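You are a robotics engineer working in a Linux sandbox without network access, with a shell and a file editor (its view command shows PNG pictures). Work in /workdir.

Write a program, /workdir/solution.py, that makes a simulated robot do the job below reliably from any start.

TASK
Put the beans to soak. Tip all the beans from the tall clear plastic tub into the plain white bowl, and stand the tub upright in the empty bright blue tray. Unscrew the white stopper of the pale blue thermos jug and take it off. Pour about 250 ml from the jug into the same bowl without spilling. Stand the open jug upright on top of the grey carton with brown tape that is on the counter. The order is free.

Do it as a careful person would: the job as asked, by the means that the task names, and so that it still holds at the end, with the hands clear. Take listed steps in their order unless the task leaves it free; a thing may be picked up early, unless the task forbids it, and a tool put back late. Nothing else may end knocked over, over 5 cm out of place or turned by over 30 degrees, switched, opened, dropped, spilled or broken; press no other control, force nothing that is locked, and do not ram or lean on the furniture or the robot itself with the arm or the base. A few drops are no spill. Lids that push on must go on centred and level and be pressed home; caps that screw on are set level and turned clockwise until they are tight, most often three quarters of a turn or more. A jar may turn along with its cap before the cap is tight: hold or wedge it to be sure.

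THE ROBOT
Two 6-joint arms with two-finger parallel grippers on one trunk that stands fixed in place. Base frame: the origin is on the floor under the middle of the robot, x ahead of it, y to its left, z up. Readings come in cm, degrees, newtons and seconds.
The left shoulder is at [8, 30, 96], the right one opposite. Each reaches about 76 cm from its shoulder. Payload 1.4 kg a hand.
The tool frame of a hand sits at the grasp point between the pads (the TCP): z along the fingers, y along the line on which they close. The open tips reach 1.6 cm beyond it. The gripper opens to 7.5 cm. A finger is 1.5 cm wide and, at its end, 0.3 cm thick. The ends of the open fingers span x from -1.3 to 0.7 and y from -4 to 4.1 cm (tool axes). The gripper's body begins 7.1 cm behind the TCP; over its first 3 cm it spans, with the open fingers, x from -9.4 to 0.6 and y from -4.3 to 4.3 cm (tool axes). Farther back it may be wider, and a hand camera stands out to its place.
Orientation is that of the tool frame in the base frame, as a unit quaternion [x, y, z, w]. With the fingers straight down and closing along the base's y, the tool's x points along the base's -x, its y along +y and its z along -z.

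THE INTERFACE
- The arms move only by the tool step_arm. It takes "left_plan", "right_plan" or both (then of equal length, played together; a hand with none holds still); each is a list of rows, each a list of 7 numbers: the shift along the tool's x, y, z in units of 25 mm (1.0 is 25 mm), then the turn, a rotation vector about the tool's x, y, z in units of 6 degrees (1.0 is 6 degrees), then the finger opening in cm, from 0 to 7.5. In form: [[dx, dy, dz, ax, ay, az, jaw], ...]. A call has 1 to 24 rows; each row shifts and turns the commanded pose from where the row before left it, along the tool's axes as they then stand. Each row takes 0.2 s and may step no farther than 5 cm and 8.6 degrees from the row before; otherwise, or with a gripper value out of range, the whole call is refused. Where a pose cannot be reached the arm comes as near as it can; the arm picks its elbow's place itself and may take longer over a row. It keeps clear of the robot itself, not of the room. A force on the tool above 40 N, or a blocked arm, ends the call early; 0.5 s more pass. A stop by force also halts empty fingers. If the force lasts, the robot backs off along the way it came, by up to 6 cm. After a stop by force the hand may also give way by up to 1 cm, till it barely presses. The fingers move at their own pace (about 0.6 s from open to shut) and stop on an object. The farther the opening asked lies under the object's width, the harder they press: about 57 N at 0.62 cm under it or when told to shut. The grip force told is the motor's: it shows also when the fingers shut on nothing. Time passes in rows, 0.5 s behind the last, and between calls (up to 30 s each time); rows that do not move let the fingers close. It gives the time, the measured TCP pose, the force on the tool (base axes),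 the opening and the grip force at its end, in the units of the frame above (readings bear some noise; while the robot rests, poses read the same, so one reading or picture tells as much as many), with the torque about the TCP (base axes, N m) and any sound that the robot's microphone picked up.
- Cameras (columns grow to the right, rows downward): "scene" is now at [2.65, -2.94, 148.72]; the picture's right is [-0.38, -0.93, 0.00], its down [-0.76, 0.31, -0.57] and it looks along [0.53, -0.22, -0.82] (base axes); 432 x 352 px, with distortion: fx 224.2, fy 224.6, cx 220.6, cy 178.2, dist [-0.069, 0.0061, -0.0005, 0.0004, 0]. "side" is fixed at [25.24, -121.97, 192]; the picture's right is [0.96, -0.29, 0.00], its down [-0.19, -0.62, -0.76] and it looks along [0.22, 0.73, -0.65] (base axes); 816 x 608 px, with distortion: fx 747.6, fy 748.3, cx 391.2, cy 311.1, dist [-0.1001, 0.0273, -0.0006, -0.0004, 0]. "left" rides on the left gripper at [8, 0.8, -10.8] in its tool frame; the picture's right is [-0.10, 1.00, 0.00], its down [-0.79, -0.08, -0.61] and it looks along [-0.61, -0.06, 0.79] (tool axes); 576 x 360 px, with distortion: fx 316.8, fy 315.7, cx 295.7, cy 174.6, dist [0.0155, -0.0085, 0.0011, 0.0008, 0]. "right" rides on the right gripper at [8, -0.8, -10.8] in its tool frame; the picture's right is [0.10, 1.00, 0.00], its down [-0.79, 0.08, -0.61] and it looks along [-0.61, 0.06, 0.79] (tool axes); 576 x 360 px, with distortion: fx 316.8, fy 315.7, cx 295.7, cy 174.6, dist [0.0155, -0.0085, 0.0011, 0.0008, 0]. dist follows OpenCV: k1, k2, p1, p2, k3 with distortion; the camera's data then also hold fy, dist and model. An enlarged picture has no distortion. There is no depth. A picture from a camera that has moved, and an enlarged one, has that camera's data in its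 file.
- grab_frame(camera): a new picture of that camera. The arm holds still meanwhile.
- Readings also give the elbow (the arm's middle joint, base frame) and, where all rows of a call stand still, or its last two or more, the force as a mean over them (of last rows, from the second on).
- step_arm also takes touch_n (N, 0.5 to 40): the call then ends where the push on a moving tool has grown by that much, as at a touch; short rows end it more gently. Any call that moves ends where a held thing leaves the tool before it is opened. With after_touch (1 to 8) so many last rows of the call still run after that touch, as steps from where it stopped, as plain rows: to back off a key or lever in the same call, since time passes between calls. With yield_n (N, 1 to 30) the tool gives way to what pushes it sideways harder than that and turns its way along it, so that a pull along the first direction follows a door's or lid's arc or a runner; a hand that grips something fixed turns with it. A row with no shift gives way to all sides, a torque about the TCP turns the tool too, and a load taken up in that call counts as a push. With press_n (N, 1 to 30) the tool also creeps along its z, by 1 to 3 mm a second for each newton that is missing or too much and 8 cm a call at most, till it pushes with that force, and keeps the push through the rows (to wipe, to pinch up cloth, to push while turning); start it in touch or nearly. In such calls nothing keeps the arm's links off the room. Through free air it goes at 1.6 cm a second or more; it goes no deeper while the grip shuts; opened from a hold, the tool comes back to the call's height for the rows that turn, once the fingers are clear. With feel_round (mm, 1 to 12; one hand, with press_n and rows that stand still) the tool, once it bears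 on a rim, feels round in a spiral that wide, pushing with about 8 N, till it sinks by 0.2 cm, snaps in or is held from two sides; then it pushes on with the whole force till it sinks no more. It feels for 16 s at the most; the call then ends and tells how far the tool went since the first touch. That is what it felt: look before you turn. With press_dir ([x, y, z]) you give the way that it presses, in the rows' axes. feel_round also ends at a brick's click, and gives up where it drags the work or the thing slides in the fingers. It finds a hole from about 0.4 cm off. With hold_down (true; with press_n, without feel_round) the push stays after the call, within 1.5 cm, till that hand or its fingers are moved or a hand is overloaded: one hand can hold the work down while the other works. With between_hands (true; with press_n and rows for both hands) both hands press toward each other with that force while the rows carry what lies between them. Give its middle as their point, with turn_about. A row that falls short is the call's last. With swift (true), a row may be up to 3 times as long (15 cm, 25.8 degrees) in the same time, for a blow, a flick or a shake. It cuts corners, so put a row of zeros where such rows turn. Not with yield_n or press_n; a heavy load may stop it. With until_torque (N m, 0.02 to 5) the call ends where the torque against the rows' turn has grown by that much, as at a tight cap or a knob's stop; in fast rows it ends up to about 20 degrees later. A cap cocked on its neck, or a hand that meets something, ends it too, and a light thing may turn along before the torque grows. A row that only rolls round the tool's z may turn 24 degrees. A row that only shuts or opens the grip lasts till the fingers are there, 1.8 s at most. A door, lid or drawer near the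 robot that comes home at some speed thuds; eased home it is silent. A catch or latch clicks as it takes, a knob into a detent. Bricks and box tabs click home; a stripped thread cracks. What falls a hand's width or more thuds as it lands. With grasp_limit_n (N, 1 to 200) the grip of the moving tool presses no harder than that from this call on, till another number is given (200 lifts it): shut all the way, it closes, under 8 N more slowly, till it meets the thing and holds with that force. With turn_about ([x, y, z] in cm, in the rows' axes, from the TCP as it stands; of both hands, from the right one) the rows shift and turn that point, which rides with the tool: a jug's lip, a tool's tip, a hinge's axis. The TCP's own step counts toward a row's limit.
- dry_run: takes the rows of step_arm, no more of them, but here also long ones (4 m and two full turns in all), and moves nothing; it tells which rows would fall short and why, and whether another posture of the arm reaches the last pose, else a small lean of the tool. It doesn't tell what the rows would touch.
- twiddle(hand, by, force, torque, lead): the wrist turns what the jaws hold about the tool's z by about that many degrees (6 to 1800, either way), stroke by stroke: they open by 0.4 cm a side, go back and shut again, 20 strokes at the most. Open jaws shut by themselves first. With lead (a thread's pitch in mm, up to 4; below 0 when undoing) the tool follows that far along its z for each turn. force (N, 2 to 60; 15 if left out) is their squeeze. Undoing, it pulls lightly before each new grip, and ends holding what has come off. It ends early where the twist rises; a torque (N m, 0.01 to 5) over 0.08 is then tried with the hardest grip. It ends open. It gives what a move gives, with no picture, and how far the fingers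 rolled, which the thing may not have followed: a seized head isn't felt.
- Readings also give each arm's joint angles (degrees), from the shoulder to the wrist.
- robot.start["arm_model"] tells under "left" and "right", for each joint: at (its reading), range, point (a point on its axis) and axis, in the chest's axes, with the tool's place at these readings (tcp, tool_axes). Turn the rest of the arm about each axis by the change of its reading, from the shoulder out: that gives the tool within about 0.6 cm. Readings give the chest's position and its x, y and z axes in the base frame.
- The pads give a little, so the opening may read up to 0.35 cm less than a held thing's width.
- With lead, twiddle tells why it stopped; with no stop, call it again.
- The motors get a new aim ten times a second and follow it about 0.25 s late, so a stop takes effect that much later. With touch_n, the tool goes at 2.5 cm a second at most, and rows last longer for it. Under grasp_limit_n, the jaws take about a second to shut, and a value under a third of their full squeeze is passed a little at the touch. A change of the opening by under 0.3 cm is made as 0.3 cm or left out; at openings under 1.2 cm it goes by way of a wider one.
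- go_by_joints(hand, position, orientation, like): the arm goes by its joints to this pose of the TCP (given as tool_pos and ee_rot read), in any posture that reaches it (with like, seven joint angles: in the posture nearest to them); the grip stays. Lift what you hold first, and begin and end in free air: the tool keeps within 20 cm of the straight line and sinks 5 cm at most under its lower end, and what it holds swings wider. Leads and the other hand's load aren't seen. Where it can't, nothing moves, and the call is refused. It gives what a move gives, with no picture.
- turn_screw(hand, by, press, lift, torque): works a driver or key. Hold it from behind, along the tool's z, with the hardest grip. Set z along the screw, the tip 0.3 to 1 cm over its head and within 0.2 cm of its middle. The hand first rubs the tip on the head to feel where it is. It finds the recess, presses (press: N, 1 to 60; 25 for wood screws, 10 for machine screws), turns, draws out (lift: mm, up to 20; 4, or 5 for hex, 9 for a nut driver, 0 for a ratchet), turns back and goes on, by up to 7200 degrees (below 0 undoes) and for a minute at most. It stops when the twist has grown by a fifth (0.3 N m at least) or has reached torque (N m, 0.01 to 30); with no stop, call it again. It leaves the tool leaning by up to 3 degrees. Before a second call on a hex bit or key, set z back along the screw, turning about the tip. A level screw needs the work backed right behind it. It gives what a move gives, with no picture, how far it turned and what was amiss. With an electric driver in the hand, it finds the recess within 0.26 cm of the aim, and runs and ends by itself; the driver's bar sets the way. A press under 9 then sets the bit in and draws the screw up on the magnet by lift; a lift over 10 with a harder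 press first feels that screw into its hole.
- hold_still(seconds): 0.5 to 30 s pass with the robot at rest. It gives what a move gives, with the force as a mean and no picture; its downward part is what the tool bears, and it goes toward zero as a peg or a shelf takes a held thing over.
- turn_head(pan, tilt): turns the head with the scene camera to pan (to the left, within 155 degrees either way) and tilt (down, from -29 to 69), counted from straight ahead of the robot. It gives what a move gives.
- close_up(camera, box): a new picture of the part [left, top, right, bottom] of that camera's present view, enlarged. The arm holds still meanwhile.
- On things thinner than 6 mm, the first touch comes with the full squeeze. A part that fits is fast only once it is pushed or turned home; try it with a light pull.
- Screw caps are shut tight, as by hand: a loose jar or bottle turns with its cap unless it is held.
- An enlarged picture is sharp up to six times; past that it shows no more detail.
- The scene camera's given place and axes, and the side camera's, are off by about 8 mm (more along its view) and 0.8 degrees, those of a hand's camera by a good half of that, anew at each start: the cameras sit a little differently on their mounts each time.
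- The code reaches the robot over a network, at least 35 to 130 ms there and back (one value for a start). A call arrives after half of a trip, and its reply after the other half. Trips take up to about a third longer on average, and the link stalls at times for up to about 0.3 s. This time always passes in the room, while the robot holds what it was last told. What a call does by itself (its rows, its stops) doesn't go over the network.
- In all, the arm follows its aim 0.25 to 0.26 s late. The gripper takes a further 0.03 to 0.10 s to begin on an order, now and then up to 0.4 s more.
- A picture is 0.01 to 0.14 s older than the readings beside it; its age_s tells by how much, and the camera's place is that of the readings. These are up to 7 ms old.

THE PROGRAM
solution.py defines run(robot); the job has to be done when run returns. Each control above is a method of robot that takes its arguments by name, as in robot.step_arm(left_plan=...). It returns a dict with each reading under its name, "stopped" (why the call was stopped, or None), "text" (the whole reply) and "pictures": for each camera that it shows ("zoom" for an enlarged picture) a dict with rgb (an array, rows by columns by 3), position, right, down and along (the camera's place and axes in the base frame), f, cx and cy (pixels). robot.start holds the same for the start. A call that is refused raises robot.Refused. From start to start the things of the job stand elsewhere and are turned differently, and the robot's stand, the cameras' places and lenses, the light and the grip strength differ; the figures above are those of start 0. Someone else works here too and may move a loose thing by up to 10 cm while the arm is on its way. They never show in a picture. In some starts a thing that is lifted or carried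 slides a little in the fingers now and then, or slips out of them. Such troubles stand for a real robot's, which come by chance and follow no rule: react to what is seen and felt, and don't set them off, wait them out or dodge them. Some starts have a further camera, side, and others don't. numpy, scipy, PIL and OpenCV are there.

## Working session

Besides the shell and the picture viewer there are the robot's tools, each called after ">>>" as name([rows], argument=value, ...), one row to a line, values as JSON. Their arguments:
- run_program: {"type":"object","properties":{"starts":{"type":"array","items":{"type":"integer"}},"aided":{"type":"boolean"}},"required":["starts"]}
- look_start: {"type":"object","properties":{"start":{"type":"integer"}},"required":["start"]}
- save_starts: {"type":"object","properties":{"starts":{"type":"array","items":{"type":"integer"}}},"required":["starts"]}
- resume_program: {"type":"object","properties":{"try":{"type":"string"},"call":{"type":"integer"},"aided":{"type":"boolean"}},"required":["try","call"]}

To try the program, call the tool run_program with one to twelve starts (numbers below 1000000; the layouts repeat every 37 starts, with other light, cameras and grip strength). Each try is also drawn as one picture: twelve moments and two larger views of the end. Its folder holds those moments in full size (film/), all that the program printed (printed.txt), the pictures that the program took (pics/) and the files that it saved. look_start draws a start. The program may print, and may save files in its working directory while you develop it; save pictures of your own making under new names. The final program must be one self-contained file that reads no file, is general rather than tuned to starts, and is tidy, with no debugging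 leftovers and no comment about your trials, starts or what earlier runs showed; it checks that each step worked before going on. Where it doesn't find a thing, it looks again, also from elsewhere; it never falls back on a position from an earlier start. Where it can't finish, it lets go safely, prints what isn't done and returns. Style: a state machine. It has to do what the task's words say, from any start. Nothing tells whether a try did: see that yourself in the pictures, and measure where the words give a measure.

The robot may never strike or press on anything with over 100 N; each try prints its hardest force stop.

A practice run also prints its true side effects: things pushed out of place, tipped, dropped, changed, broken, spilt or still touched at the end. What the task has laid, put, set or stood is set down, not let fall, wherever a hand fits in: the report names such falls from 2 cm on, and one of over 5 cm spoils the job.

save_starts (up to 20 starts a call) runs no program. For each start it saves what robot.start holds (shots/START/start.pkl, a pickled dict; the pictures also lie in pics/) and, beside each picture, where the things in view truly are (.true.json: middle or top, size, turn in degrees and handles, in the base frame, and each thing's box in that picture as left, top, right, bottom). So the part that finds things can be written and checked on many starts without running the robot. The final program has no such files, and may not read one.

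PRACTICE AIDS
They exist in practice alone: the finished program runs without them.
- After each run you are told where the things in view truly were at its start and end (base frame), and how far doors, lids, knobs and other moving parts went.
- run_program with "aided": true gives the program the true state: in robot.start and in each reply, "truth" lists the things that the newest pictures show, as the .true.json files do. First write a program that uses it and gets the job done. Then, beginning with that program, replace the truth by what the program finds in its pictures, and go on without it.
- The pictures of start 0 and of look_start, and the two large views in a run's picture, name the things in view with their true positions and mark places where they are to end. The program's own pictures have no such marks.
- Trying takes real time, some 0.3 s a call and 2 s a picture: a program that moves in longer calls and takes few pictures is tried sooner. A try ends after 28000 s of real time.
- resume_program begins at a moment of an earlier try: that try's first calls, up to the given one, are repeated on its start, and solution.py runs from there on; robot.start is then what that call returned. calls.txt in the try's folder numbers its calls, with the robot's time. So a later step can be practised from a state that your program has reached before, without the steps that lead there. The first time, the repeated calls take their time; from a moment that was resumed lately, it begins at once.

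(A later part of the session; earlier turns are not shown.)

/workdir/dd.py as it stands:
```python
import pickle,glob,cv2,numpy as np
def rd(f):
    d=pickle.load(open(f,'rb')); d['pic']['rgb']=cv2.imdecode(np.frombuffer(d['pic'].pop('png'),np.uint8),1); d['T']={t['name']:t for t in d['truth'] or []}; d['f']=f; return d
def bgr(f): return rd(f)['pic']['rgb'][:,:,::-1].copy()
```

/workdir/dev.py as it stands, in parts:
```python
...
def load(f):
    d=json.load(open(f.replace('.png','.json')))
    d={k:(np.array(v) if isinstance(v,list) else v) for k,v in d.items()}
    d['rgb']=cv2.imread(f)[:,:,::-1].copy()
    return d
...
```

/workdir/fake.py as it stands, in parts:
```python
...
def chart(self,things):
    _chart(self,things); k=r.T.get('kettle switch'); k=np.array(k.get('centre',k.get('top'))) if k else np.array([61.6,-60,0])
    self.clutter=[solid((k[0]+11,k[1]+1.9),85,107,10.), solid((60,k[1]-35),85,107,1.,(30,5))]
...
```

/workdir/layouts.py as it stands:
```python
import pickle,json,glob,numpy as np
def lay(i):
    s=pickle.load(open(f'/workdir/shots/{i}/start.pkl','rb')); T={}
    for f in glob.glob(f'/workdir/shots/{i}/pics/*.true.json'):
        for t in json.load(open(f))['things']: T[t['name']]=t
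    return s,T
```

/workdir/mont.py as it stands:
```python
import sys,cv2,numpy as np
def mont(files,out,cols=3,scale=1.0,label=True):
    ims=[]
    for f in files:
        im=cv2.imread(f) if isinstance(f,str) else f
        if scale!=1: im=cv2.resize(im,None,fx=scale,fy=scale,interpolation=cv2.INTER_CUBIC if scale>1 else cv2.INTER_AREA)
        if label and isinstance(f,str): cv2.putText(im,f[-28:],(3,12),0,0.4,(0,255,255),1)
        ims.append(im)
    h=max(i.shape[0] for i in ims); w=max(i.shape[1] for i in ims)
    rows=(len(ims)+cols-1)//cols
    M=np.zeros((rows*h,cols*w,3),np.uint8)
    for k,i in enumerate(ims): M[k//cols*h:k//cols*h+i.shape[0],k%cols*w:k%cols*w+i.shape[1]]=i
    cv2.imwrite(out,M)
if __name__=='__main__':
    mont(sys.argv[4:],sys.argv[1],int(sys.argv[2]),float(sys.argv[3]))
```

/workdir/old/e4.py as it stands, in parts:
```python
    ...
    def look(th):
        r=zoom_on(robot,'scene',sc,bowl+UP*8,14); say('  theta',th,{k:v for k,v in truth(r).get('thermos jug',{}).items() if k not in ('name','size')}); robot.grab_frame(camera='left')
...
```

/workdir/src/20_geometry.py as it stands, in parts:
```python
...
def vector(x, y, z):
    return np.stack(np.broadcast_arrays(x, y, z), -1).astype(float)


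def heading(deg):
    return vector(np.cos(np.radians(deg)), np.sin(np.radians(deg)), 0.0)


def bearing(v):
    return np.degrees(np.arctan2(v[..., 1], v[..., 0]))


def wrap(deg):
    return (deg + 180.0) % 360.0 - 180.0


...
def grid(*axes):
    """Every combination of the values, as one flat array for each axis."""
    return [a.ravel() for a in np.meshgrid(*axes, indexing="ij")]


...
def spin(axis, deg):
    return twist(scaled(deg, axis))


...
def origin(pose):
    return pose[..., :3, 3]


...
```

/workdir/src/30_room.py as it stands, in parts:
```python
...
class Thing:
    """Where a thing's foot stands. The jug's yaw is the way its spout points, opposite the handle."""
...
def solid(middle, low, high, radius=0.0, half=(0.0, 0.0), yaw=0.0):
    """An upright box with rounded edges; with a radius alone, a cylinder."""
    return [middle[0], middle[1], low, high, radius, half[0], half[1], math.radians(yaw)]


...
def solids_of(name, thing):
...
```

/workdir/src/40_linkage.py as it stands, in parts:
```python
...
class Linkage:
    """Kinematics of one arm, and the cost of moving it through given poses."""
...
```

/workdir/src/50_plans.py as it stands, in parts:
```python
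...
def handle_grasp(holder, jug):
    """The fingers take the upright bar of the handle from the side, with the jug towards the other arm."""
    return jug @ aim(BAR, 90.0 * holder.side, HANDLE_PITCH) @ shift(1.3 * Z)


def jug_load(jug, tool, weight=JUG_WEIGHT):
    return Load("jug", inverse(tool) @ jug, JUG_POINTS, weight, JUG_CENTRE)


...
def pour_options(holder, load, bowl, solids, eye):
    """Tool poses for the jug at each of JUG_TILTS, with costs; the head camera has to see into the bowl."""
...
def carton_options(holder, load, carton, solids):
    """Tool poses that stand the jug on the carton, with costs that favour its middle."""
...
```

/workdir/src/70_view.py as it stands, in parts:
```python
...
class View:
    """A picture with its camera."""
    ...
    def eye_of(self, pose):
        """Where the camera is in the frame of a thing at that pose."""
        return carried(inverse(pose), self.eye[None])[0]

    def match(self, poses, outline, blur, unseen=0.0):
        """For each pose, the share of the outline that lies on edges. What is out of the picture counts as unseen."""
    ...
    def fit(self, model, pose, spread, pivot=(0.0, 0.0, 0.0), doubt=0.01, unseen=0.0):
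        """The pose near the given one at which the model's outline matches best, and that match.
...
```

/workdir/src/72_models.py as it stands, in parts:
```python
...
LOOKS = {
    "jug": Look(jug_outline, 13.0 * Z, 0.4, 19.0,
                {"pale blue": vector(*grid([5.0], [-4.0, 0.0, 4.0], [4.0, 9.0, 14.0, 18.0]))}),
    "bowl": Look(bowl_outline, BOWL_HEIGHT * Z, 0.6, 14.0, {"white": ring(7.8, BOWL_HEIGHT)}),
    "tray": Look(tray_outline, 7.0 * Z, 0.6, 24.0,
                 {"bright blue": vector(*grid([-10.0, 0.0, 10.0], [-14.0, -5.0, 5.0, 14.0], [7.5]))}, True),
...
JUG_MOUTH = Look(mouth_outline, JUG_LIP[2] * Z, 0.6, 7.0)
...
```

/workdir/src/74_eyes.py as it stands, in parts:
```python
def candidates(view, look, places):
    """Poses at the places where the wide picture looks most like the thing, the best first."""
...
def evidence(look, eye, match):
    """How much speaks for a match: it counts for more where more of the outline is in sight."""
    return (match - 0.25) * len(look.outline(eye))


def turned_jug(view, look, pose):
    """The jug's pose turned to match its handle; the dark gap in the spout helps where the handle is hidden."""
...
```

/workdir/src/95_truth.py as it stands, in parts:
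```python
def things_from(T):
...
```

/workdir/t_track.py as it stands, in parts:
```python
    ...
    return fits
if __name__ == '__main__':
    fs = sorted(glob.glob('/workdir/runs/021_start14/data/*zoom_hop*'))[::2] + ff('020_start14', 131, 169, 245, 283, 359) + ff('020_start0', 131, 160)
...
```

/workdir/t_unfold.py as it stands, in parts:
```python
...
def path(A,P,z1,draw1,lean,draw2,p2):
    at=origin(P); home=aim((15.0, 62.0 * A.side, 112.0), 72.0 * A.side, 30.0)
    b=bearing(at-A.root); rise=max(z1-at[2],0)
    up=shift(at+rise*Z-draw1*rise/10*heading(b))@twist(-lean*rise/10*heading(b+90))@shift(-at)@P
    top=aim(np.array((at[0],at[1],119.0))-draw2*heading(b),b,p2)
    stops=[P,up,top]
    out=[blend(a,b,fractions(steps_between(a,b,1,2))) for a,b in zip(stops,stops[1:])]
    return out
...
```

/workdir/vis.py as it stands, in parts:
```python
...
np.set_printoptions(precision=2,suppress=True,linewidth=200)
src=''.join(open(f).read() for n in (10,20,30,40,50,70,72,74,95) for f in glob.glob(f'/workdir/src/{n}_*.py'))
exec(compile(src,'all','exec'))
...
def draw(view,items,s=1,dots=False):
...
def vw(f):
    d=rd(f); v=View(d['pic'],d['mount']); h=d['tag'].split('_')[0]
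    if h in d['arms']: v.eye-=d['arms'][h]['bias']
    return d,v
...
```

```bash
cd /workdir && cat > /tmp/hm.py <<'E'
import sys; sys.path.insert(0,'/workdir')
from vis import *
def kettle(T):
    k=T.get('kettle switch'); k=np.array(k.get('centre',k.get('top'))) if k else np.array([61.6,-60,0])
    return [solid((k[0]+11,k[1]+1.9),85,107,10.)]
eye=np.array([2.6,-3,149.])
if __name__=='__main__':
  for i in range(37):
    s,T=lay(i); th=things_from(T); sol=[s_ for n,t in th.items() if n!='jug' for s_ in solids_of(n,t)]+kettle(T)
    out=[]
    for h in('left','right'):
        a=Linkage(h); load=jug_load(np.eye(4),handle_grasp(a,np.eye(4))); li=replace(load,weight=10.5)
        # spare reach: how far the target can be moved away
        def spare(f,thing):
            for d in range(-8,13):
                t=Thing(thing.at+d*heading(bearing(thing.at-a.root)),thing.yaw)
                so=[s_ for n,x in th.items() if n!='jug' for s_ in solids_of(n,t if x is thing else x)]+kettle(T)
                if not np.isfinite(f(t,so)): return d
            return 13
        P=lambda t,so:pour_options(a,load,t,so,eye)[1].min(); C=lambda t,so:carton_options(a,li,t,so)[1].min()
        p,c=P(th['bowl'],sol),C(th['carton'],sol)
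        out.append(f"{h[0]} pour {p:5.1f} ({spare(P,th['bowl']) if p>1.5 else 13:3d}) carton {c:5.1f} ({spare(C,th['carton']) if c>.7 else 13:3d})")
    print(i,' | '.join(out),th['bowl'].at[:2],th['carton'].at[:2],flush=True)
E
time python /tmp/hm.py
```

```text
0 l pour   inf ( -2) carton   0.0 ( 13) | r pour   0.3 ( 13) carton   0.0 ( 13) [ 48.4 -33.1] [67.1  8. ]
1 l pour   1.1 ( 13) carton   0.0 ( 13) | r pour   0.8 ( 13) carton   1.8 (  1) [ 50.1 -25. ] [73.7  8.6]
2 l pour   0.3 ( 13) carton   0.0 ( 13) | r pour   0.3 ( 13) carton   inf ( -2) [ 42.4 -27.8] [72.7 14.5]
3 l pour   0.3 ( 13) carton   0.0 ( 13) | r pour   0.3 ( 13) carton   inf ( -5) [ 44.8 -25.9] [69.5 21.1]
4 l pour   0.3 ( 13) carton   0.0 ( 13) | r pour   0.3 ( 13) carton   inf ( -2) [ 45.3 -18.4] [72.4 13.1]
5 l pour   0.4 ( 13) carton   0.0 ( 13) | r pour   0.3 ( 13) carton   inf ( -3) [ 50.4 -12.8] [67.8 24. ]
6 l pour   0.3 ( 13) carton   0.6 ( 13) | r pour   0.4 ( 13) carton   inf ( -8) [ 40.8 -11.2] [82.1 18.2]
7 l pour   0.3 ( 13) carton   0.4 ( 13) | r pour   0.3 ( 13) carton   inf ( -4) [ 49.5 -20.1] [79.5 11.7]
8 l pour   4.1 (  1) carton   inf ( -2) | r pour   0.3 ( 13) carton   0.2 ( 13) [ 46.3 -31.1] [ 76.9 -11.6]
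9 l pour   0.6 ( 13) carton   0.0 ( 13) | r pour   0.4 ( 13) carton   inf ( -3) [ 49.7 -14.2] [70.3 17.2]
10 l pour   0.5 ( 13) carton   0.0 ( 13) | r pour   0.4 ( 13) carton   2.0 (  1) [ 46.2 -13.1] [72.7 13.5]
11 l pour   0.5 ( 13) carton   0.0 ( 13) | r pour   1.6 ( 13) carton   inf ( -5) [ 53.6 -13.3] [69.1 24.3]
12 l pour   0.3 ( 13) carton   0.0 ( 13) | r pour   0.3 ( 13) carton   1.3 (  1) [ 40.2 -26.5] [72.1  5.7]
13 l pour   0.8 ( 13) carton   0.4 ( 13) | r pour   0.3 ( 13) carton   inf ( -1) [ 50.1 -24.4] [75.7  6.2]
14 l pour   0.3 ( 13) carton   0.0 ( 13) | r pour   0.3 ( 13) carton   inf ( -8) [42.8 -7.5] [70.9 38.1]
15 l pour   0.5 ( 13) carton   0.0 ( 13) | r pour   0.7 ( 13) carton   inf ( -5) [48.4 -8.4] [69.1 23.5]
16 l pour   0.3 ( 13) carton   0.4 ( 13) | r pour   0.3 ( 13) carton   inf ( -8) [ 45.1 -15.2] [81.2 22.4]
17 l pour   1.2 ( 13) carton   0.3 ( 13) | r pour   0.7 ( 13) carton   inf ( -3) [ 51.3 -24.3] [78.6 10.6]
18 l pour   0.3 ( 13) carton   0.0 ( 13) | r pour   0.3 ( 13) carton   inf ( -4) [42.3 -7.7] [67.3 28.3]
19 l pour   0.7 ( 13) carton   0.0 ( 13) | r pour   0.3 ( 13) carton   inf ( -4) [ 54.5 -10.6] [72.  20.8]
20 l pour   0.4 ( 13) carton   0.0 ( 13) | r pour   0.4 ( 13) carton   inf ( -8) [45.5  1.6] [74.3 32.5]
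21 l pour   0.3 ( 13) carton   0.0 ( 13) | r pour   2.1 ( 13) carton   inf ( -8) [49.5 12.1] [70.1 53.8]
22 l pour   0.4 ( 13) carton   0.0 ( 13) | r pour   0.3 ( 13) carton   inf ( -1) [ 41.3 -20.4] [68.1 19.7]
23 l pour   0.5 ( 13) carton   0.0 ( 13) | r pour   0.3 ( 13) carton   inf ( -8) [ 52.8 -15.3] [70.8 27.7]
24 l pour   0.3 ( 13) carton   0.0 ( 13) | r pour   0.7 ( 13) carton   inf ( -8) [46.1 -0.1] [75.7 30.7]
25 l pour   0.3 ( 13) carton   0.0 ( 13) | r pour   0.3 ( 13) carton   inf ( -6) [ 51.5 -17.4] [72.8 21.8]
26 l pour   0.3 ( 13) carton   0.0 ( 13) | r pour   0.3 ( 13) carton   inf ( -8) [48.4 -3.5] [74.9 24.7]
27 l pour   0.3 ( 13) carton   0.1 ( 13) | r pour   0.6 ( 13) carton   2.0 (  1) [ 41.2 -22.8] [75.1 10.3]
28 l pour   0.3 ( 13) carton   0.0 ( 13) | r pour   0.3 ( 13) carton   inf ( -6) [41.  -4.1] [75.1 19.4]
29 l pour   0.3 ( 13) carton   0.2 ( 13) | r pour   0.3 ( 13) carton   inf ( -4) [ 46.2 -14.2] [78.8 12.7]
30 l pour   0.3 ( 13) carton   0.0 ( 13) | r pour   0.4 ( 13) carton   inf ( -7) [ 46.5 -15.1] [70.9 24.2]
31 l pour   0.3 ( 13) carton   0.3 ( 13) | r pour   0.3 ( 13) carton   inf ( -8) [ 47.7 -11.4] [79.2 30.7]
32 l pour   inf ( -8) carton   0.0 ( 13) | r pour   0.8 ( 13) carton   0.4 ( 13) [ 55.6 -36.4] [69.4  8.5]
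33 l pour   0.3 ( 13) carton   0.0 ( 13) | r pour   0.3 ( 13) carton   inf ( -8) [ 42.6 -18.5] [69.6 29.2]
34 l pour   inf ( -3) carton   0.0 ( 13) | r pour   0.4 ( 13) carton   0.7 (  3) [ 51.7 -31.6] [69.6 10.8]
35 l pour   0.3 ( 13) carton   0.2 ( 13) | r pour   1.0 ( 13) carton   inf ( -8) [45.1 -5.4] [80.8 30.7]
36 l pour   2.7 (  2) carton   0.0 ( 13) | r pour   0.4 ( 13) carton   1.6 (  1) [ 49.  -28.2] [69.6 14.1]
real	0m7.100s
user	0m6.914s
sys	0m0.178s
```

```bash
cd /workdir && for s in 212 218 221; do echo == $s; awk '{ if ($4=="hold_still" && p=="hold_still") print $1, $2; p=$4 }' runs/040_start$s/calls.txt | tr '\n' ';'; echo; ls runs/040_start$s/pics | grep png | tr '\n' ' ' | sed 's/.png//g' | cut -c1-2500; echo; done
```

```text
== 212
111 114.3;
000_left 000_right 000_scene 000_side 007_scene 008_zoom 009_zoom 010_zoom 011_scene 012_zoom 013_zoom 014_zoom 015_scene 016_zoom 017_zoom 018_zoom 019_scene 020_zoom 021_zoom 022_zoom 023_scene 024_zoom 025_zoom 026_zoom 027_scene 029_scene 031_zoom 032_scene 033_zoom 034_zoom 035_zoom 036_left 039_left 043_left 101_scene 102_zoom 103_zoom 104_zoom 105_zoom 106_zoom 107_zoom 108_zoom 110_zoom 111_scene 112_zoom 113_zoom 114_zoom 117_zoom 118_scene 119_zoom 120_zoom 121_zoom 124_left 135_scene 136_zoom 137_zoom 138_zoom 139_zoom 140_zoom 141_zoom 142_zoom 143_zoom 145_zoom 146_scene 147_zoom 148_zoom 149_zoom 151_zoom 152_scene 153_zoom 154_zoom 155_zoom 156_left 160_left 163_left 218_scene 219_zoom 220_zoom 221_zoom 222_zoom 223_zoom 224_zoom 225_zoom 226_zoom 227_scene 228_zoom 229_zoom 230_zoom 232_zoom 233_scene 234_zoom 235_zoom 237_left 239_left 242_left 251_right 255_right 258_right 262_right 277_right 281_right 296_right 299_right 314_right 316_right 332_right 334_right 349_right 351_right 365_right 368_right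 383_right 385_right 400_right 402_right 426_zoom 427_zoom 428_zoom 429_scene 430_zoom 431_zoom 432_zoom 440_zoom 441_zoom 458_zoom 459_zoom 461_zoom 462_zoom 464_zoom 466_zoom 468_zoom 469_zoom 471_zoom 473_zoom 475_zoom 477_zoom 479_zoom 481_zoom 483_zoom 485_zoom 487_zoom 489_zoom 491_zoom 493_zoom 495_zoom 497_zoom 499_zoom 501_zoom 509_zoom 510_zoom 530_zoom 539_zoom 540_zoom 541_scene 542_zoom 543_zoom 566_scene 567_zoom 568_zoom 569_zoom 570_zoom 571_zoom 572_zoom 573_scene 574_zoom 575_zoom 577_zoom 578_scene 579_zoom 581_right 584_right 588_right 596_right 600_right 602_zoom 611_right 612_zoom 613_zoom 614_right 617_right 618_zoom 619_scene 620_zoom 621_zoom 622_zoom 641_zoom 642_zoom 

== 218
111 106.0;
000_left 000_right 000_scene 000_side 007_scene 008_zoom 009_zoom 010_scene 011_zoom 012_zoom 013_zoom 014_scene 015_zoom 016_zoom 017_zoom 018_scene 019_zoom 020_zoom 021_zoom 022_scene 023_zoom 024_zoom 025_zoom 026_scene 028_scene 030_zoom 031_scene 032_zoom 033_zoom 034_left 037_left 040_left 042_left 101_scene 102_zoom 103_zoom 104_zoom 105_zoom 106_zoom 107_zoom 108_zoom 109_zoom 111_scene 112_zoom 113_zoom 114_zoom 117_zoom 118_scene 119_zoom 120_zoom 122_left 133_scene 134_zoom 135_zoom 136_zoom 137_zoom 138_zoom 139_zoom 140_zoom 141_zoom 142_scene 143_zoom 144_zoom 145_zoom 148_zoom 149_scene 150_zoom 151_zoom 152_left 154_left 158_left 160_left 216_scene 217_zoom 218_zoom 219_zoom 220_zoom 221_zoom 222_zoom 223_zoom 224_zoom 225_scene 226_zoom 227_zoom 228_zoom 230_zoom 231_scene 232_zoom 233_zoom 234_left 236_left 238_left 246_right 249_right 253_right 257_right 271_right 274_right 289_right 292_right 306_right 309_right 323_right 326_right 340_right 344_right 358_right 361_right 386_zoom 387_zoom 388_zoom 389_scene 390_zoom 391_zoom 392_zoom 400_zoom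 401_zoom 413_zoom 414_zoom 415_zoom 416_zoom 418_zoom 421_zoom 423_zoom 424_zoom 425_zoom 427_zoom 429_zoom 431_zoom 433_zoom 435_zoom 437_zoom 439_zoom 441_zoom 443_zoom 445_zoom 447_zoom 449_zoom 451_zoom 453_zoom 455_zoom 463_zoom 464_zoom 484_zoom 488_zoom 489_zoom 490_scene 491_zoom 492_zoom 493_zoom 514_scene 515_zoom 516_zoom 517_zoom 518_zoom 519_zoom 520_zoom 521_scene 522_zoom 523_zoom 525_zoom 526_scene 527_zoom 528_zoom 529_zoom 530_right 532_right 535_right 537_right 545_right 549_right 551_zoom 560_right 561_zoom 562_zoom 563_right 566_right 567_zoom 568_scene 569_zoom 570_zoom 571_zoom 591_zoom 592_zoom 

== 221
332 363.0;335 365.9;338 368.9;431 457.6;434 460.5;437 463.4;540 557.9;627 631.9;659 653.0;690 673.6;721 694.4;752 715.1;781 734.5;813 755.5;
000_left 000_right 000_scene 000_side 007_scene 008_zoom 009_zoom 010_zoom 011_scene 012_zoom 013_zoom 014_zoom 015_scene 016_zoom 017_zoom 018_zoom 019_scene 020_zoom 021_zoom 022_zoom 023_scene 024_zoom 025_zoom 026_zoom 027_scene 029_scene 033_zoom 034_scene 035_zoom 036_zoom 037_zoom 038_right 041_right 045_right 096_scene 097_zoom 098_zoom 099_zoom 100_zoom 101_zoom 102_zoom 103_zoom 105_zoom 106_scene 107_zoom 108_zoom 109_zoom 113_zoom 114_scene 115_zoom 116_zoom 118_right 121_right 123_right 130_left 132_left 136_left 139_left 154_left 157_left 172_left 174_left 189_left 191_left 205_left 208_left 210_left 224_left 226_left 241_left 243_left 268_zoom 269_zoom 270_scene 271_zoom 272_zoom 273_zoom 274_zoom 275_scene 276_zoom 277_zoom 278_zoom 286_zoom 287_zoom 288_scene 289_zoom 290_zoom 291_zoom 319_zoom 320_zoom 321_zoom 322_zoom 324_zoom 326_zoom 328_zoom 329_zoom 331_zoom 333_zoom 336_zoom 338_zoom 340_zoom 342_zoom 344_zoom 346_zoom 348_zoom 350_zoom 352_zoom 354_zoom 356_zoom 364_zoom 365_zoom 368_zoom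 371_zoom 374_zoom 392_zoom 418_zoom 425_scene 426_zoom 427_zoom 428_zoom 429_zoom 430_zoom 431_zoom 432_zoom 433_scene 434_zoom 435_zoom 436_zoom 438_zoom 439_scene 440_zoom 441_zoom 442_zoom 444_right 446_right 449_right 454_zoom 455_zoom 456_scene 457_zoom 458_zoom 459_zoom 466_zoom 469_zoom 472_zoom 475_zoom 489_zoom 526_zoom 533_scene 534_zoom 535_zoom 536_zoom 537_zoom 538_zoom 539_zoom 540_scene 541_zoom 542_zoom 543_zoom 544_scene 545_zoom 546_zoom 547_zoom 549_zoom 550_scene 551_zoom 552_zoom 553_zoom 556_right 558_right 561_right 566_zoom 567_zoom 568_scene 569_zoom 570_zoom 571_zoom 577_zoom 580_zoom 599_zoom 625_zoom 633_scene 634_zoom 635_zoom 636_zoom 637_zoom 638_zoom 639_zoom 640_zoom 641_scene 642_zoom 643_zoom 644_zoom 645_zoom 646_scene 647_zoom 648_zoom 649_zoom 650_scene 651_zoom 652_zoom 653_zoom 655_scene 656_zoom 657_zoom 658_zoom 660_scene 661_zoom 662_zoom 664_scene 665_zoom 666_zoom 669_zoom 670_zoom 672_scene 673_zoom 674_zoom 675_scene 676_zoom 677_zoom 678_zoom 679_scene 680_zoom 681_zoom 682_zoom 683_scene 684_zoom 685_zoom 687_scene 688_zoom 689_zoom 690_zoom 692_scene 693_zoom 694_zoom 696_scene 697_zoom 698_zoom 701_zoom 702_zoom 704_scene 705_zoom 706_zoom 707_scene 708_zoom 709_zoom 710_zoom 711_scene 712_zoom 713_zoom 714_zoom 715_scene 716_zoom 717_zoom 719_scene 720_zoom 721_zoom 723_scene 724_zoom 725_zoom 727_scene 728_zoom 729_zoom 732_zoom 733_zoom 735_scene 736_zoom 737_zoom 738_scene 739_zoom 740_zoom 7
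```

```bash
cd /workdir && cat > /tmp/pm.py <<'E'
import sys,glob,cv2,numpy as np
# pm.py cols run:n run:n ...
cols=int(sys.argv[1]); tiles=[]
for a in sys.argv[2:]:
    run,ns=a.split(':')
    for n in ns.split(','):
        p=glob.glob(f'/workdir/runs/{run}/pics/{int(n):03d}_*.png')[0]; im=cv2.imread(p); W=1500//cols; H=int(W*.68)
        s=min(W/im.shape[1],H/im.shape[0]); im=cv2.resize(im,None,fx=s,fy=s,interpolation=cv2.INTER_AREA); t=np.zeros((H,W,3),np.uint8); t[:im.shape[0],:im.shape[1]]=im[:H,:W]
        cv2.putText(t,run.split('start')[-1]+' '+p.split('/')[-1][:-4],(4,16),0,.5,(0,255,255),1); tiles.append(t)
while len(tiles)%cols: tiles.append(np.zeros_like(tiles[0]))
cv2.imwrite('/tmp/pm.png',np.vstack([np.hstack(tiles[k:k+cols]) for k in range(0,len(tiles),cols)]))
E
python /tmp/pm.py 4 040_start212:101,118,124,237 040_start218:101,118,122,234 040_start221:425,439,533,540,550,633,641,646 && echo ok
```

```text
ok
```

View /tmp/pm.png

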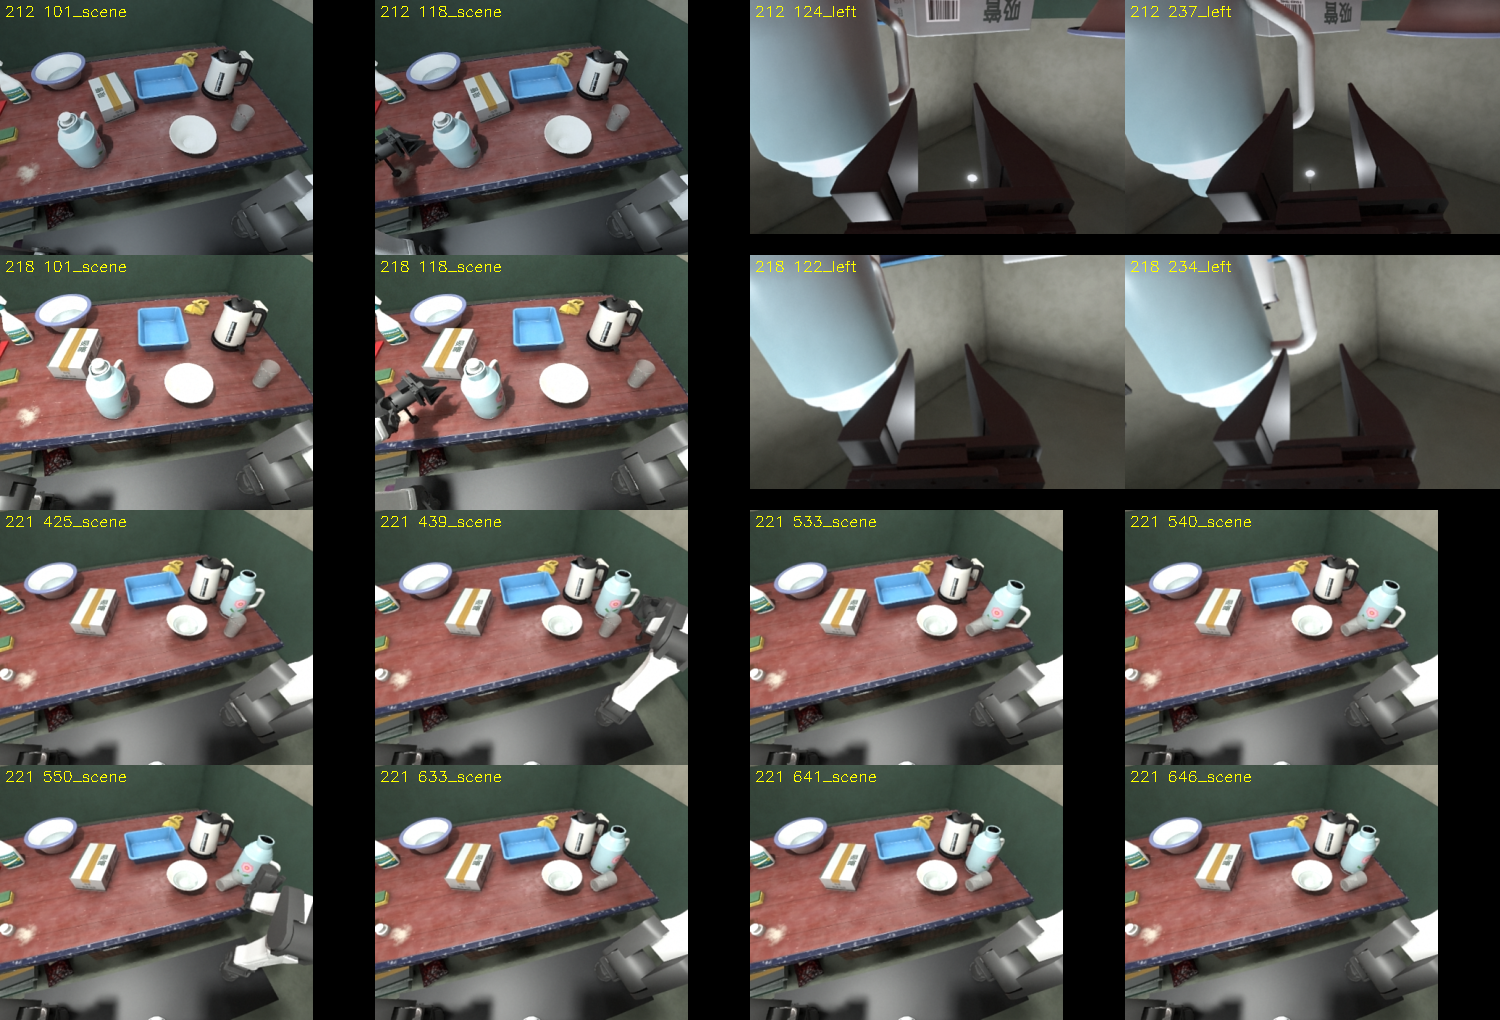

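```bash
cd /workdir && cat runs/040_start212/pics/102_zoom.json | cut -c1-600; echo; cat > /tmp/yw.py <<'E'
import sys,json; sys.path.insert(0,'/workdir')
from vis import *
def pic(run,n):
    p=glob.glob(f'/workdir/runs/{run}/pics/{n:03d}_*.png')[0]; d=json.load(open(p[:-3]+'json')); d=dict(d.get('camera_data',d)); d['rgb']=cv2.imread(p)[:,:,::-1]; return View(d)
E
python /tmp/pm.py 4 040_start212:102,105,106,136,139,140,141,142 040_start218:102,105,106,134,137,138,139,140
```

```text
{"position": [3.23, -1.5, 148.88], "right": [-0.1875, -0.9823, 0.0], "down": [-0.7913, 0.1511, -0.5925], "along": [0.582, -0.1111, -0.8056], "f": 563.2, "cx": 483.8, "cy": 138.4, "age_s": 0.027}
```

View /tmp/pm.png

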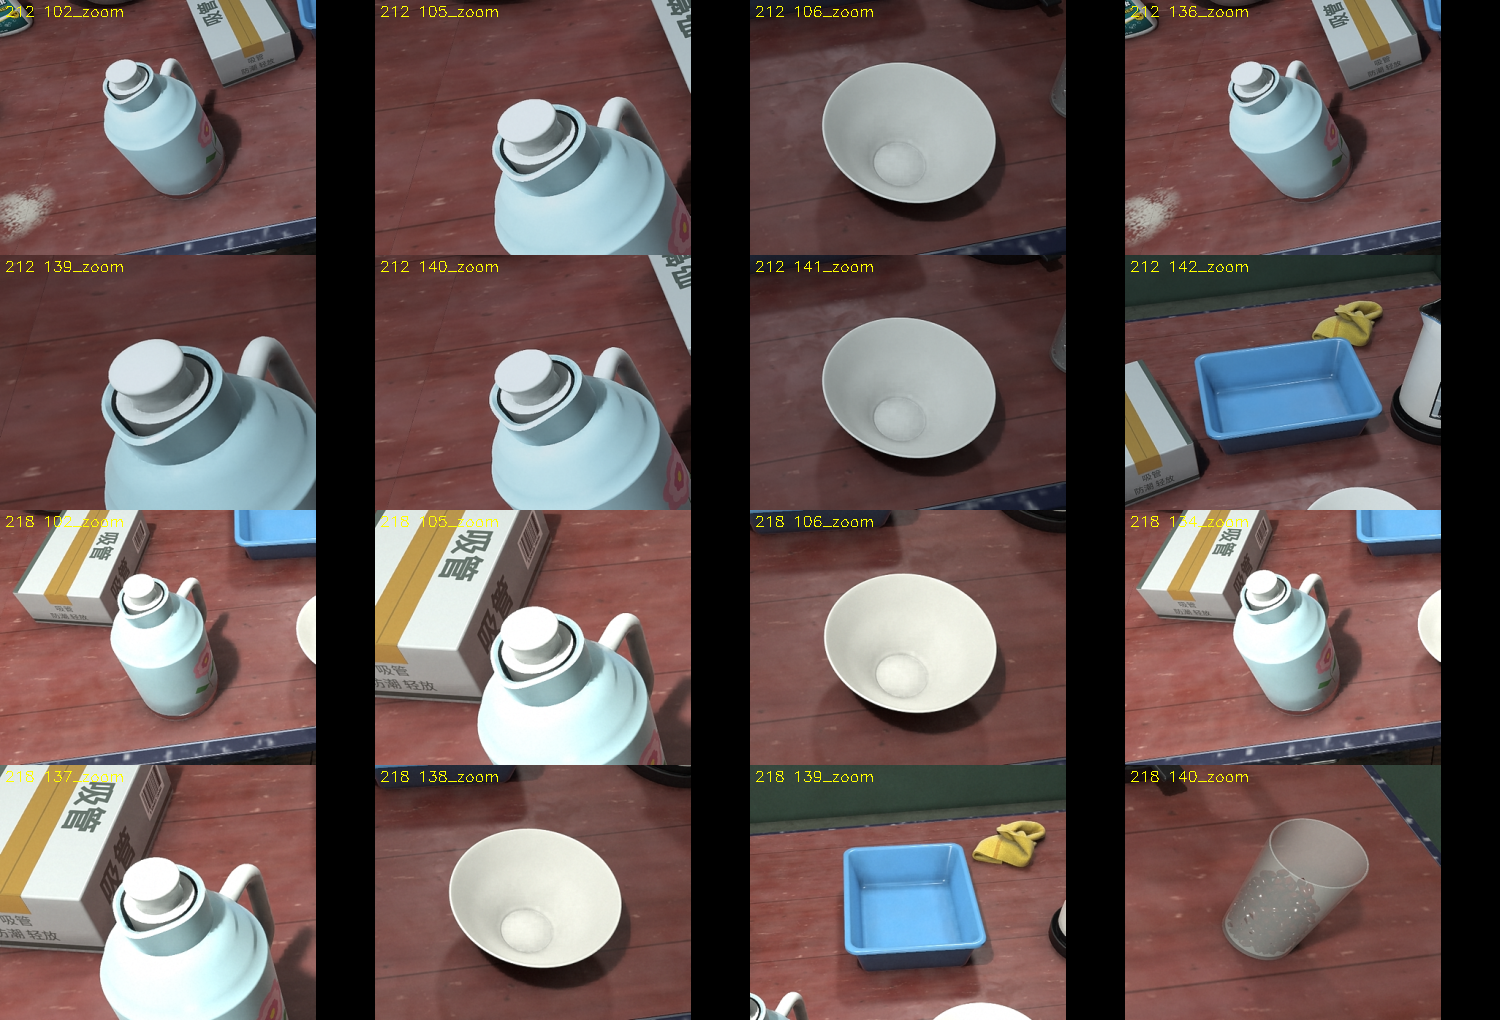

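```bash
cd /workdir && cat >> /tmp/yw.py <<'E'
if __name__=='__main__':
  ims=[]
  for run,w,zs,m in (('040_start212',101,(102,103,104),105),('040_start212',135,(136,137,138),140),('040_start218',101,(102,103,104),105),('040_start218',133,(134,135,136),137)):
    wide=pic(run,w); look=LOOKS['jug']
    places=vector(*grid(np.arange(30,60,1.5),np.arange(0,40,1.5),[85.]))
    c=candidates(wide,look,places); spread=(4.0,4.0,3.0,2.0,2.0,8.0); best=(-9,)
    for p,z in zip(c,zs):
        v=pic(run,z); b=v.fit(bare_jug_outline,p,spread,look.middle); t=turned_jug(v,look,b[0]); f,mm=v.fit(look.outline,t,spread,look.middle)
        e=evidence(look,v.eye_of(f),mm)
        print(run,z,'bare',origin(b[0]),round(b[1],2),'turned',round(bearing(t[:3,0])),'fit',origin(f),round(bearing(f[:3,0])),round(mm,2),round(e),'eye bearing',round(bearing(v.eye_of(f))))
        if e>best[0]: best=(e,f,v,b[0])
    f,v=best[1:3]; v2=pic(run,m); mo,mm=v2.fit(JUG_MOUTH.outline,f,(1.8,1.8,1.8,2,2,22),JUG_MOUTH.middle); print('   mouth',round(bearing(mo[:3,0])),round(mm,2))
    b=best[3]; y0=bearing(b[:3,0]); ys=np.arange(130,215,5.); P=b@spin(Z,ys-y0)
    print('   ',dict(zip(ys.astype(int).tolist(),[round(float(evidence(look,v.eye_of(p),v.match(p[None],look.outline(v.eye_of(p)),2.0)[0]))) for p in P])))
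    ims+= [cv2.resize(draw(v,[(f,look.outline,(0,255,0))],2),(700,560)),cv2.resize(draw(v2,[(mo,JUG_MOUTH.outline,(0,255,0)),(mo,loop_outline,(0,0,255))],2),(700,560))]
  cv2.imwrite('/tmp/yw.png',cv2.resize(np.vstack([np.hstack(ims[k:k+4]) for k in (0,4)]),None,fx=.6,fy=.6,interpolation=cv2.INTER_AREA))
E
python /tmp/yw.py
```

```text
040_start212 102 bare [42.81 21.13 83.17] 0.72 turned 171 fit [42.91 21.25 82.87] 171 0.67 79 eye bearing 39
040_start212 103 bare [51.38 26.28 85.62] 0.19 turned -142 fit [51.23 26.23 85.92] -139 0.2 -9 eye bearing -10
040_start212 104 bare [56.46 26.6  83.15] 0.12 turned -141 fit [57.71 27.03 82.51] -141 0.12 -20 eye bearing -11
   mouth 171 0.91
    {130: 57, 135: 62, 140: 66, 145: 64, 150: 67, 155: 67, 160: 75, 165: 76, 170: 83, 175: 81, 180: 83, 185: 81, 190: 82, 195: 86, 200: 85, 205: 83, 210: 82}
040_start212 136 bare [42.83 21.13 83.07] 0.73 turned 172 fit [42.82 21.15 82.94] 172 0.66 77 eye bearing 39
040_start212 137 bare [51.49 27.65 85.13] 0.2 turned -149 fit [51.87 26.06 85.21] -147 0.21 -7 eye bearing 0
040_start212 138 bare [57.43 18.02 81.7 ] 0.19 turned 136 fit [57.56 18.01 81.75] 137 0.23 -4 eye bearing 62
   mouth 171 0.91
    {130: 57, 135: 64, 140: 66, 145: 64, 150: 66, 155: 67, 160: 74, 165: 78, 170: 83, 175: 80, 180: 82, 185: 80, 190: 82, 195: 85, 200: 83, 205: 83, 210: 82}
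040_start218 102 bare [41.3  12.22 84.83] 0.69 turned 156 fit [41.35 12.23 84.65] 154 0.64 75 eye bearing 45
040_start218 103 bare [45.12 14.54 81.41] 0.36 turned -169 fit [41.29 12.22 84.2 ] -168 0.59 54 eye bearing 8
   mouth 153 0.84
    {130: 65, 135: 63, 140: 64, 145: 75, 150: 74, 155: 81, 160: 70, 165: 78, 170: 71, 175: 75, 180: 77, 185: 75, 190: 76, 195: 77, 200: 75, 205: 76, 210: 73}
040_start218 134 bare [41.26 12.22 84.76] 0.69 turned -167 fit [41.31 12.21 84.8 ] -166 0.69 72 eye bearing 6
040_start218 135 bare [44.65 14.23 81.9 ] 0.36 turned -170 fit [40.7  11.99 84.51] -168 0.63 61 eye bearing 8
   mouth 169 0.74
    {130: 64, 135: 63, 140: 65, 145: 76, 150: 73, 155: 83, 160: 71, 165: 80, 170: 72, 175: 75, 180: 79, 185: 78, 190: 79, 195: 79, 200: 77, 205: 77, 210: 76}
```

View /tmp/yw.png

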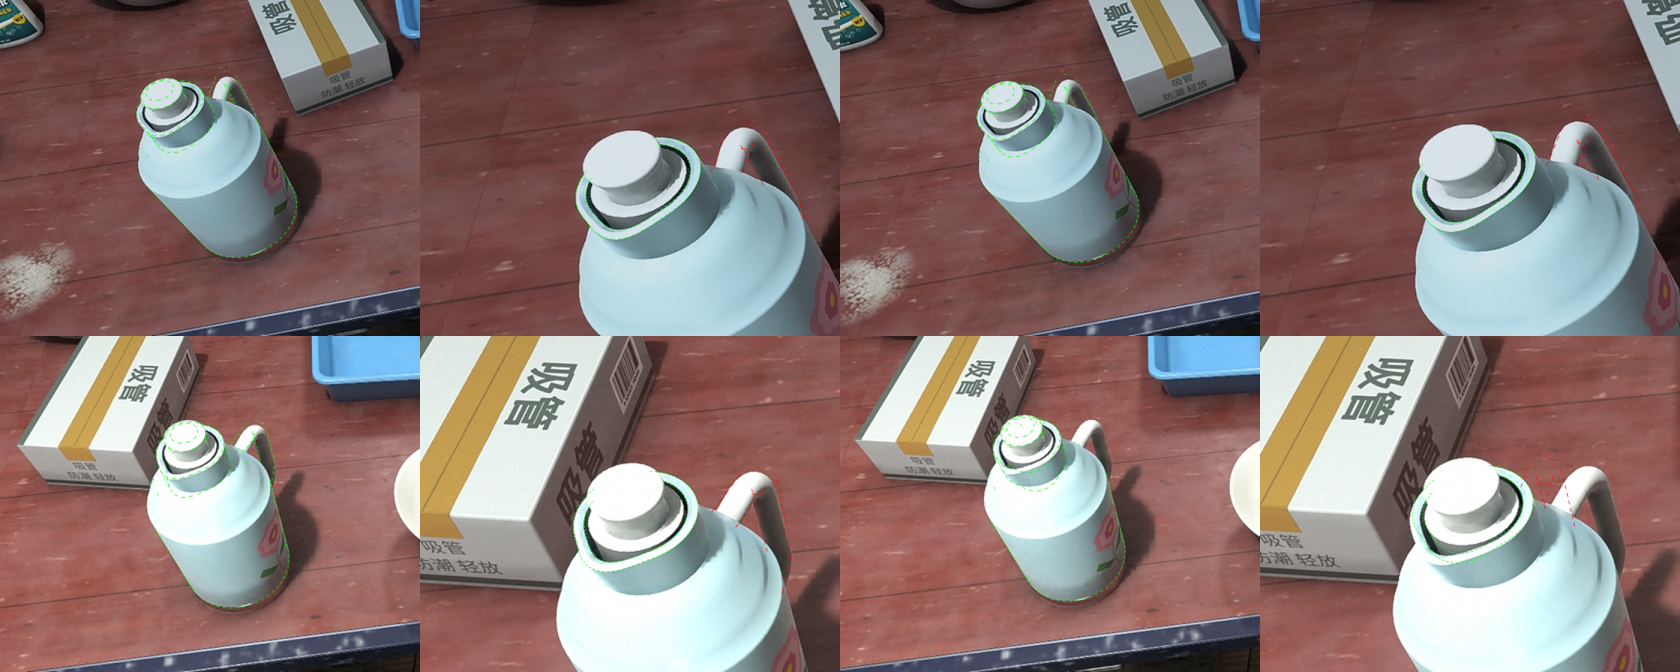

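```bash
cd /workdir && cat > /tmp/ym.py <<'E'
import sys; sys.path.insert(0,'/workdir')
from vis import *
fs=[f for f in sorted(glob.glob('/workdir/runs/03[0-5]*/data/*zoom_jug*'))]
rows=[]
rng=np.random.default_rng(1)
for f in fs:
    d=pickle.load(open(f,'rb'))
    if d.get('model')!='mouth_outline': continue
    d,v=vw(f); T={t['name']:t for t in d['truth']}; th=things_from(T).get('jug')
    if th is None or T['thermos jug'].get('tilt',0)>3: continue
    g=d['guess']; e0=wrap(bearing(g[:3,0])-th.yaw); out=[]
    for off in (0.,rng.choice([-1,1])*rng.uniform(25,45)):
        p=g@spin(Z,off-e0 if off else 0.)
        a,ma=v.fit(mouth_outline,p,(1.8,1.8,1.8,2,2,22),JUG_MOUTH.middle)
        fits=[v.fit(mouth_outline,p@spin(Z,t),(1.8,1.8,1.8,2,2,15),JUG_MOUTH.middle) for t in (-30.,0.,30.)]
        b,mb=max(fits,key=lambda x:x[1])
        out+=[wrap(bearing(a[:3,0])-th.yaw),ma*100,wrap(bearing(b[:3,0])-th.yaw),mb*100]
    rows.append([e0]+out); print(f.split('/')[3],f.split('/')[-1][:3],np.round(rows[-1]).astype(int),flush=True)
R=np.array(rows); print(len(R),np.sqrt((R**2).mean(0)).round(1),abs(R).max(0).round())
E
time python /tmp/ym.py | tail -70
```

```text
030_start106 033 [  0   1  83   1  83 -38  58   0  82]
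030_start106 050 [ 8  0 85  0 85  1 84  0 85]
030_start110 004 [-9  0 85  0 84 18 61  1 84]
030_start110 036 [12  0 88 -1 90  7 76  0 88]
030_start110 060 [ 2  1 84  0 84 -7 75  1 84]
030_start110 081 [ 0  1 81  1 81 10 69  1 81]
030_start110 106 [  5   0  85   0  84 -15  65   0  84]
030_start110 131 [  2   0  85   1  86 -10  70   0  83]
030_start80 033 [-1 -1 88  0 88 14 66 -1 87]
030_start83 034 [-1 -1 85 -2 83 -5 77 -1 83]
030_start84 033 [-39 -24  60  -1  84  -2  84   0  83]
030_start86 034 [-1 -1 86  0 85 -7 70 -1 84]
030_start89 032 [ 0  1 90  1 90  4 86 -1 90]
030_start89 053 [  0   0  85   0  85 -35  61   0  84]
030_start90 004 [14  1 89  1 88 -8 76  1 88]
030_start90 034 [ -1  -1  88  -1  88 -48  61   0  88]
030_start91 005 [119 102  56 106  55  13  78   1  89]
030_start91 037 [103  92  62  95  62   9  75  -1  87]
030_start91 080 [ 0 -1 86 -1 86  2 85 -1 86]
030_start93 035 [ -2  -1  88  -1  89 -19  66  -1  88]
033_start110 004 [  1   1  84   1  84 -42  56   0  84]
034_start57 005 [ 0 -1 87  0 87 11 68 -2 87]
034_start57 035 [  0   2  82   2  82 -11  65   2  82]
034_start59 033 [-1 -1 85  0 87 17 64  1 85]
034_start59 075 [ -1   1  74   1  73 -29  56   1  74]
034_start59 103 [-38 -51  47 -13  54 -51  47 -14  54]
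034_start59 121 [ -1   0  65   1  65 -46  45 -12  50]
034_start59 145 [ -1 -25  56  11  65 -68  49 -25  56]
034_start59 169 [ -1 -11  56  -1  67 -53  47  -1  67]
034_start59 193 [ -1 -13  54   1  64  15  55   4  67]
034_start59 216 [ -1 -13  51  11  58   9  59   4  62]
034_start61 034 [21 -1 90 -1 90 14 68 -1 90]
034_start61 054 [ -1  -1  83  -1  84 -27  56  -1  84]
034_start62 034 [  0  -1  85  -2  85 -12  72  -2  84]
034_start62 055 [ 0 -1 85  1 87  3 84  1 86]
034_start63 053 [-1  0 87 -1 88 15 65 -1 88]
034_start64 034 [51 25 67  3 89  0 89  1 90]
034_start64 055 [  9   1  87   1  88 -16  63   0  87]
034_start65 036 [-1  0 85  0 85 17 61 -1 85]
034_start67 035 [ 1  0 85  0 85  8 77 -1 85]
034_start67 056 [-2 -1 86  0 83 -1 84 -1 86]
034_start68 034 [ -1  -1  88   0  89 -12  70   0  88]
034_start71 034 [  0   1  82   1  82 -15  67   1  81]
034_start71 052 [ 0  0 84 -1 82  4 78  0 82]
034_start71 133 [ 75  89  68  89  67 -11  82   3  92]
034_start72 035 [ 15   1  90   1  90 -21  69   0  90]
035_start103 004 [ 7  0 88  0 88  2 86 -1 86]
035_start44 034 [ 0  2 85  1 85  8 77  1 85]
035_start47 032 [ 1  1 81  0 82 -7 71  1 82]
035_start51 051 [ 0 -1 87 -1 87 10 74 -1 87]
035_start58 035 [ 1 -2 89 -2 89 13 70 -2 89]
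035_start58 053 [ -1  -1  90  -1  88 -28  56   0  88]
035_start59 033 [-1  1 83 -1 84 18 64  0 83]
035_start63 035 [-1 -1 85 -1 85 12 68  0 84]
035_start63 072 [-20   0  84  -3  84 -20  61   0  85]
035_start70 032 [ 1  1 89  1 89 -3 86  1 89]
035_start70 053 [-1  0 81  0 81  0 81  0 80]
035_start74 032 [-1  0 83 -1 83 15 64  0 83]
035_start74 053 [ 2  1 82  0 82 -6 80  2 82]
035_start74 137 [72 80 61 51 65 -5 91 -4 91]
035_start75 005 [ 0  0 84  0 84 -2 84 -1 84]
035_start97 034 [ 0  1 85  0 84  7 78  1 85]
62 [26.3 24.8 81.  22.5 82.1 21.1 70.7  4.1 83.4] [119. 102.  90. 106.  90.  68.  91.  25.  92.]
real	2m2.245s
user	1m59.182s
sys	0m3.967s
```

```bash
cd /workdir && cat > /tmp/ym.py <<'E'
import sys; sys.path.insert(0,'/workdir')
from vis import *
fs=[f for f in sorted(glob.glob('/workdir/runs/03[0-5]*/data/*zoom_jug*'))][int(sys.argv[1])::2]
for f in fs:
    d=pickle.load(open(f,'rb'))
    if d.get('model')!='mouth_outline': continue
    d,v=vw(f); T={t['name']:t for t in d['truth']}; th=things_from(T).get('jug')
    if th is None or T['thermos jug'].get('tilt',0)>3: continue
    g=d['guess']; e0=wrap(bearing(g[:3,0])-th.yaw)
    turns=np.arange(-120.,121.,30.)
    fits=[v.fit(mouth_outline,g@spin(Z,t),(1.8,1.8,1.8,2,2,18),JUG_MOUTH.middle) for t in turns]
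    m=np.array([x[1] for x in fits]); e=np.array([wrap(bearing(x[0][:3,0])-th.yaw) for x in fits]); k=np.argmax(m-abs(turns)/2000)
    wrong=m[abs(e)>15].max()
    print(f.split('/')[3],f.split('/')[-1][:3],'guess %4.0f got %4.0f m %.2f best wrong %.2f'%(e0,e[k],m[k],wrong),'<<<' if abs(e[k])>4 or abs(e0)>30 else '',flush=True)
E
(python /tmp/ym.py 0 > /tmp/ym0.txt & python /tmp/ym.py 1 > /tmp/ym1.txt; wait); cat /tmp/ym[01].txt | wc -l; grep -h -E '<<<|start59' /tmp/ym[01].txt; cat /tmp/ym[01].txt | awk '{print $11}' | sort | tail -4
```

```text
62
030_start84 033 guess  -39 got   -1 m 0.83 best wrong 0.63 <<<
034_start59 033 guess   -1 got   -1 m 0.85 best wrong 0.70 
034_start59 075 guess   -1 got    1 m 0.74 best wrong 0.67 
034_start59 103 guess  -38 got    5 m 0.67 best wrong 0.61 <<<
034_start59 121 guess   -1 got   -1 m 0.65 best wrong 0.60 
034_start59 145 guess   -1 got    7 m 0.69 best wrong 0.64 <<<
034_start59 169 guess   -1 got    8 m 0.67 best wrong 0.64 <<<
034_start59 193 guess   -1 got    8 m 0.67 best wrong 0.63 <<<
034_start59 216 guess   -1 got    7 m 0.61 best wrong 0.56 <<<
034_start64 034 guess   51 got    2 m 0.89 best wrong 0.70 <<<
034_start71 133 guess   75 got    3 m 0.92 best wrong 0.76 <<<
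030_start91 005 guess  119 got   -2 m 0.90 best wrong 0.66 <<<
030_start91 037 guess  103 got   -0 m 0.87 best wrong 0.70 <<<
035_start59 033 guess   -1 got    1 m 0.83 best wrong 0.67 
035_start74 137 guess   72 got   -0 m 0.91 best wrong 0.79 <<<
0.76
0.77
0.77
0.79
```

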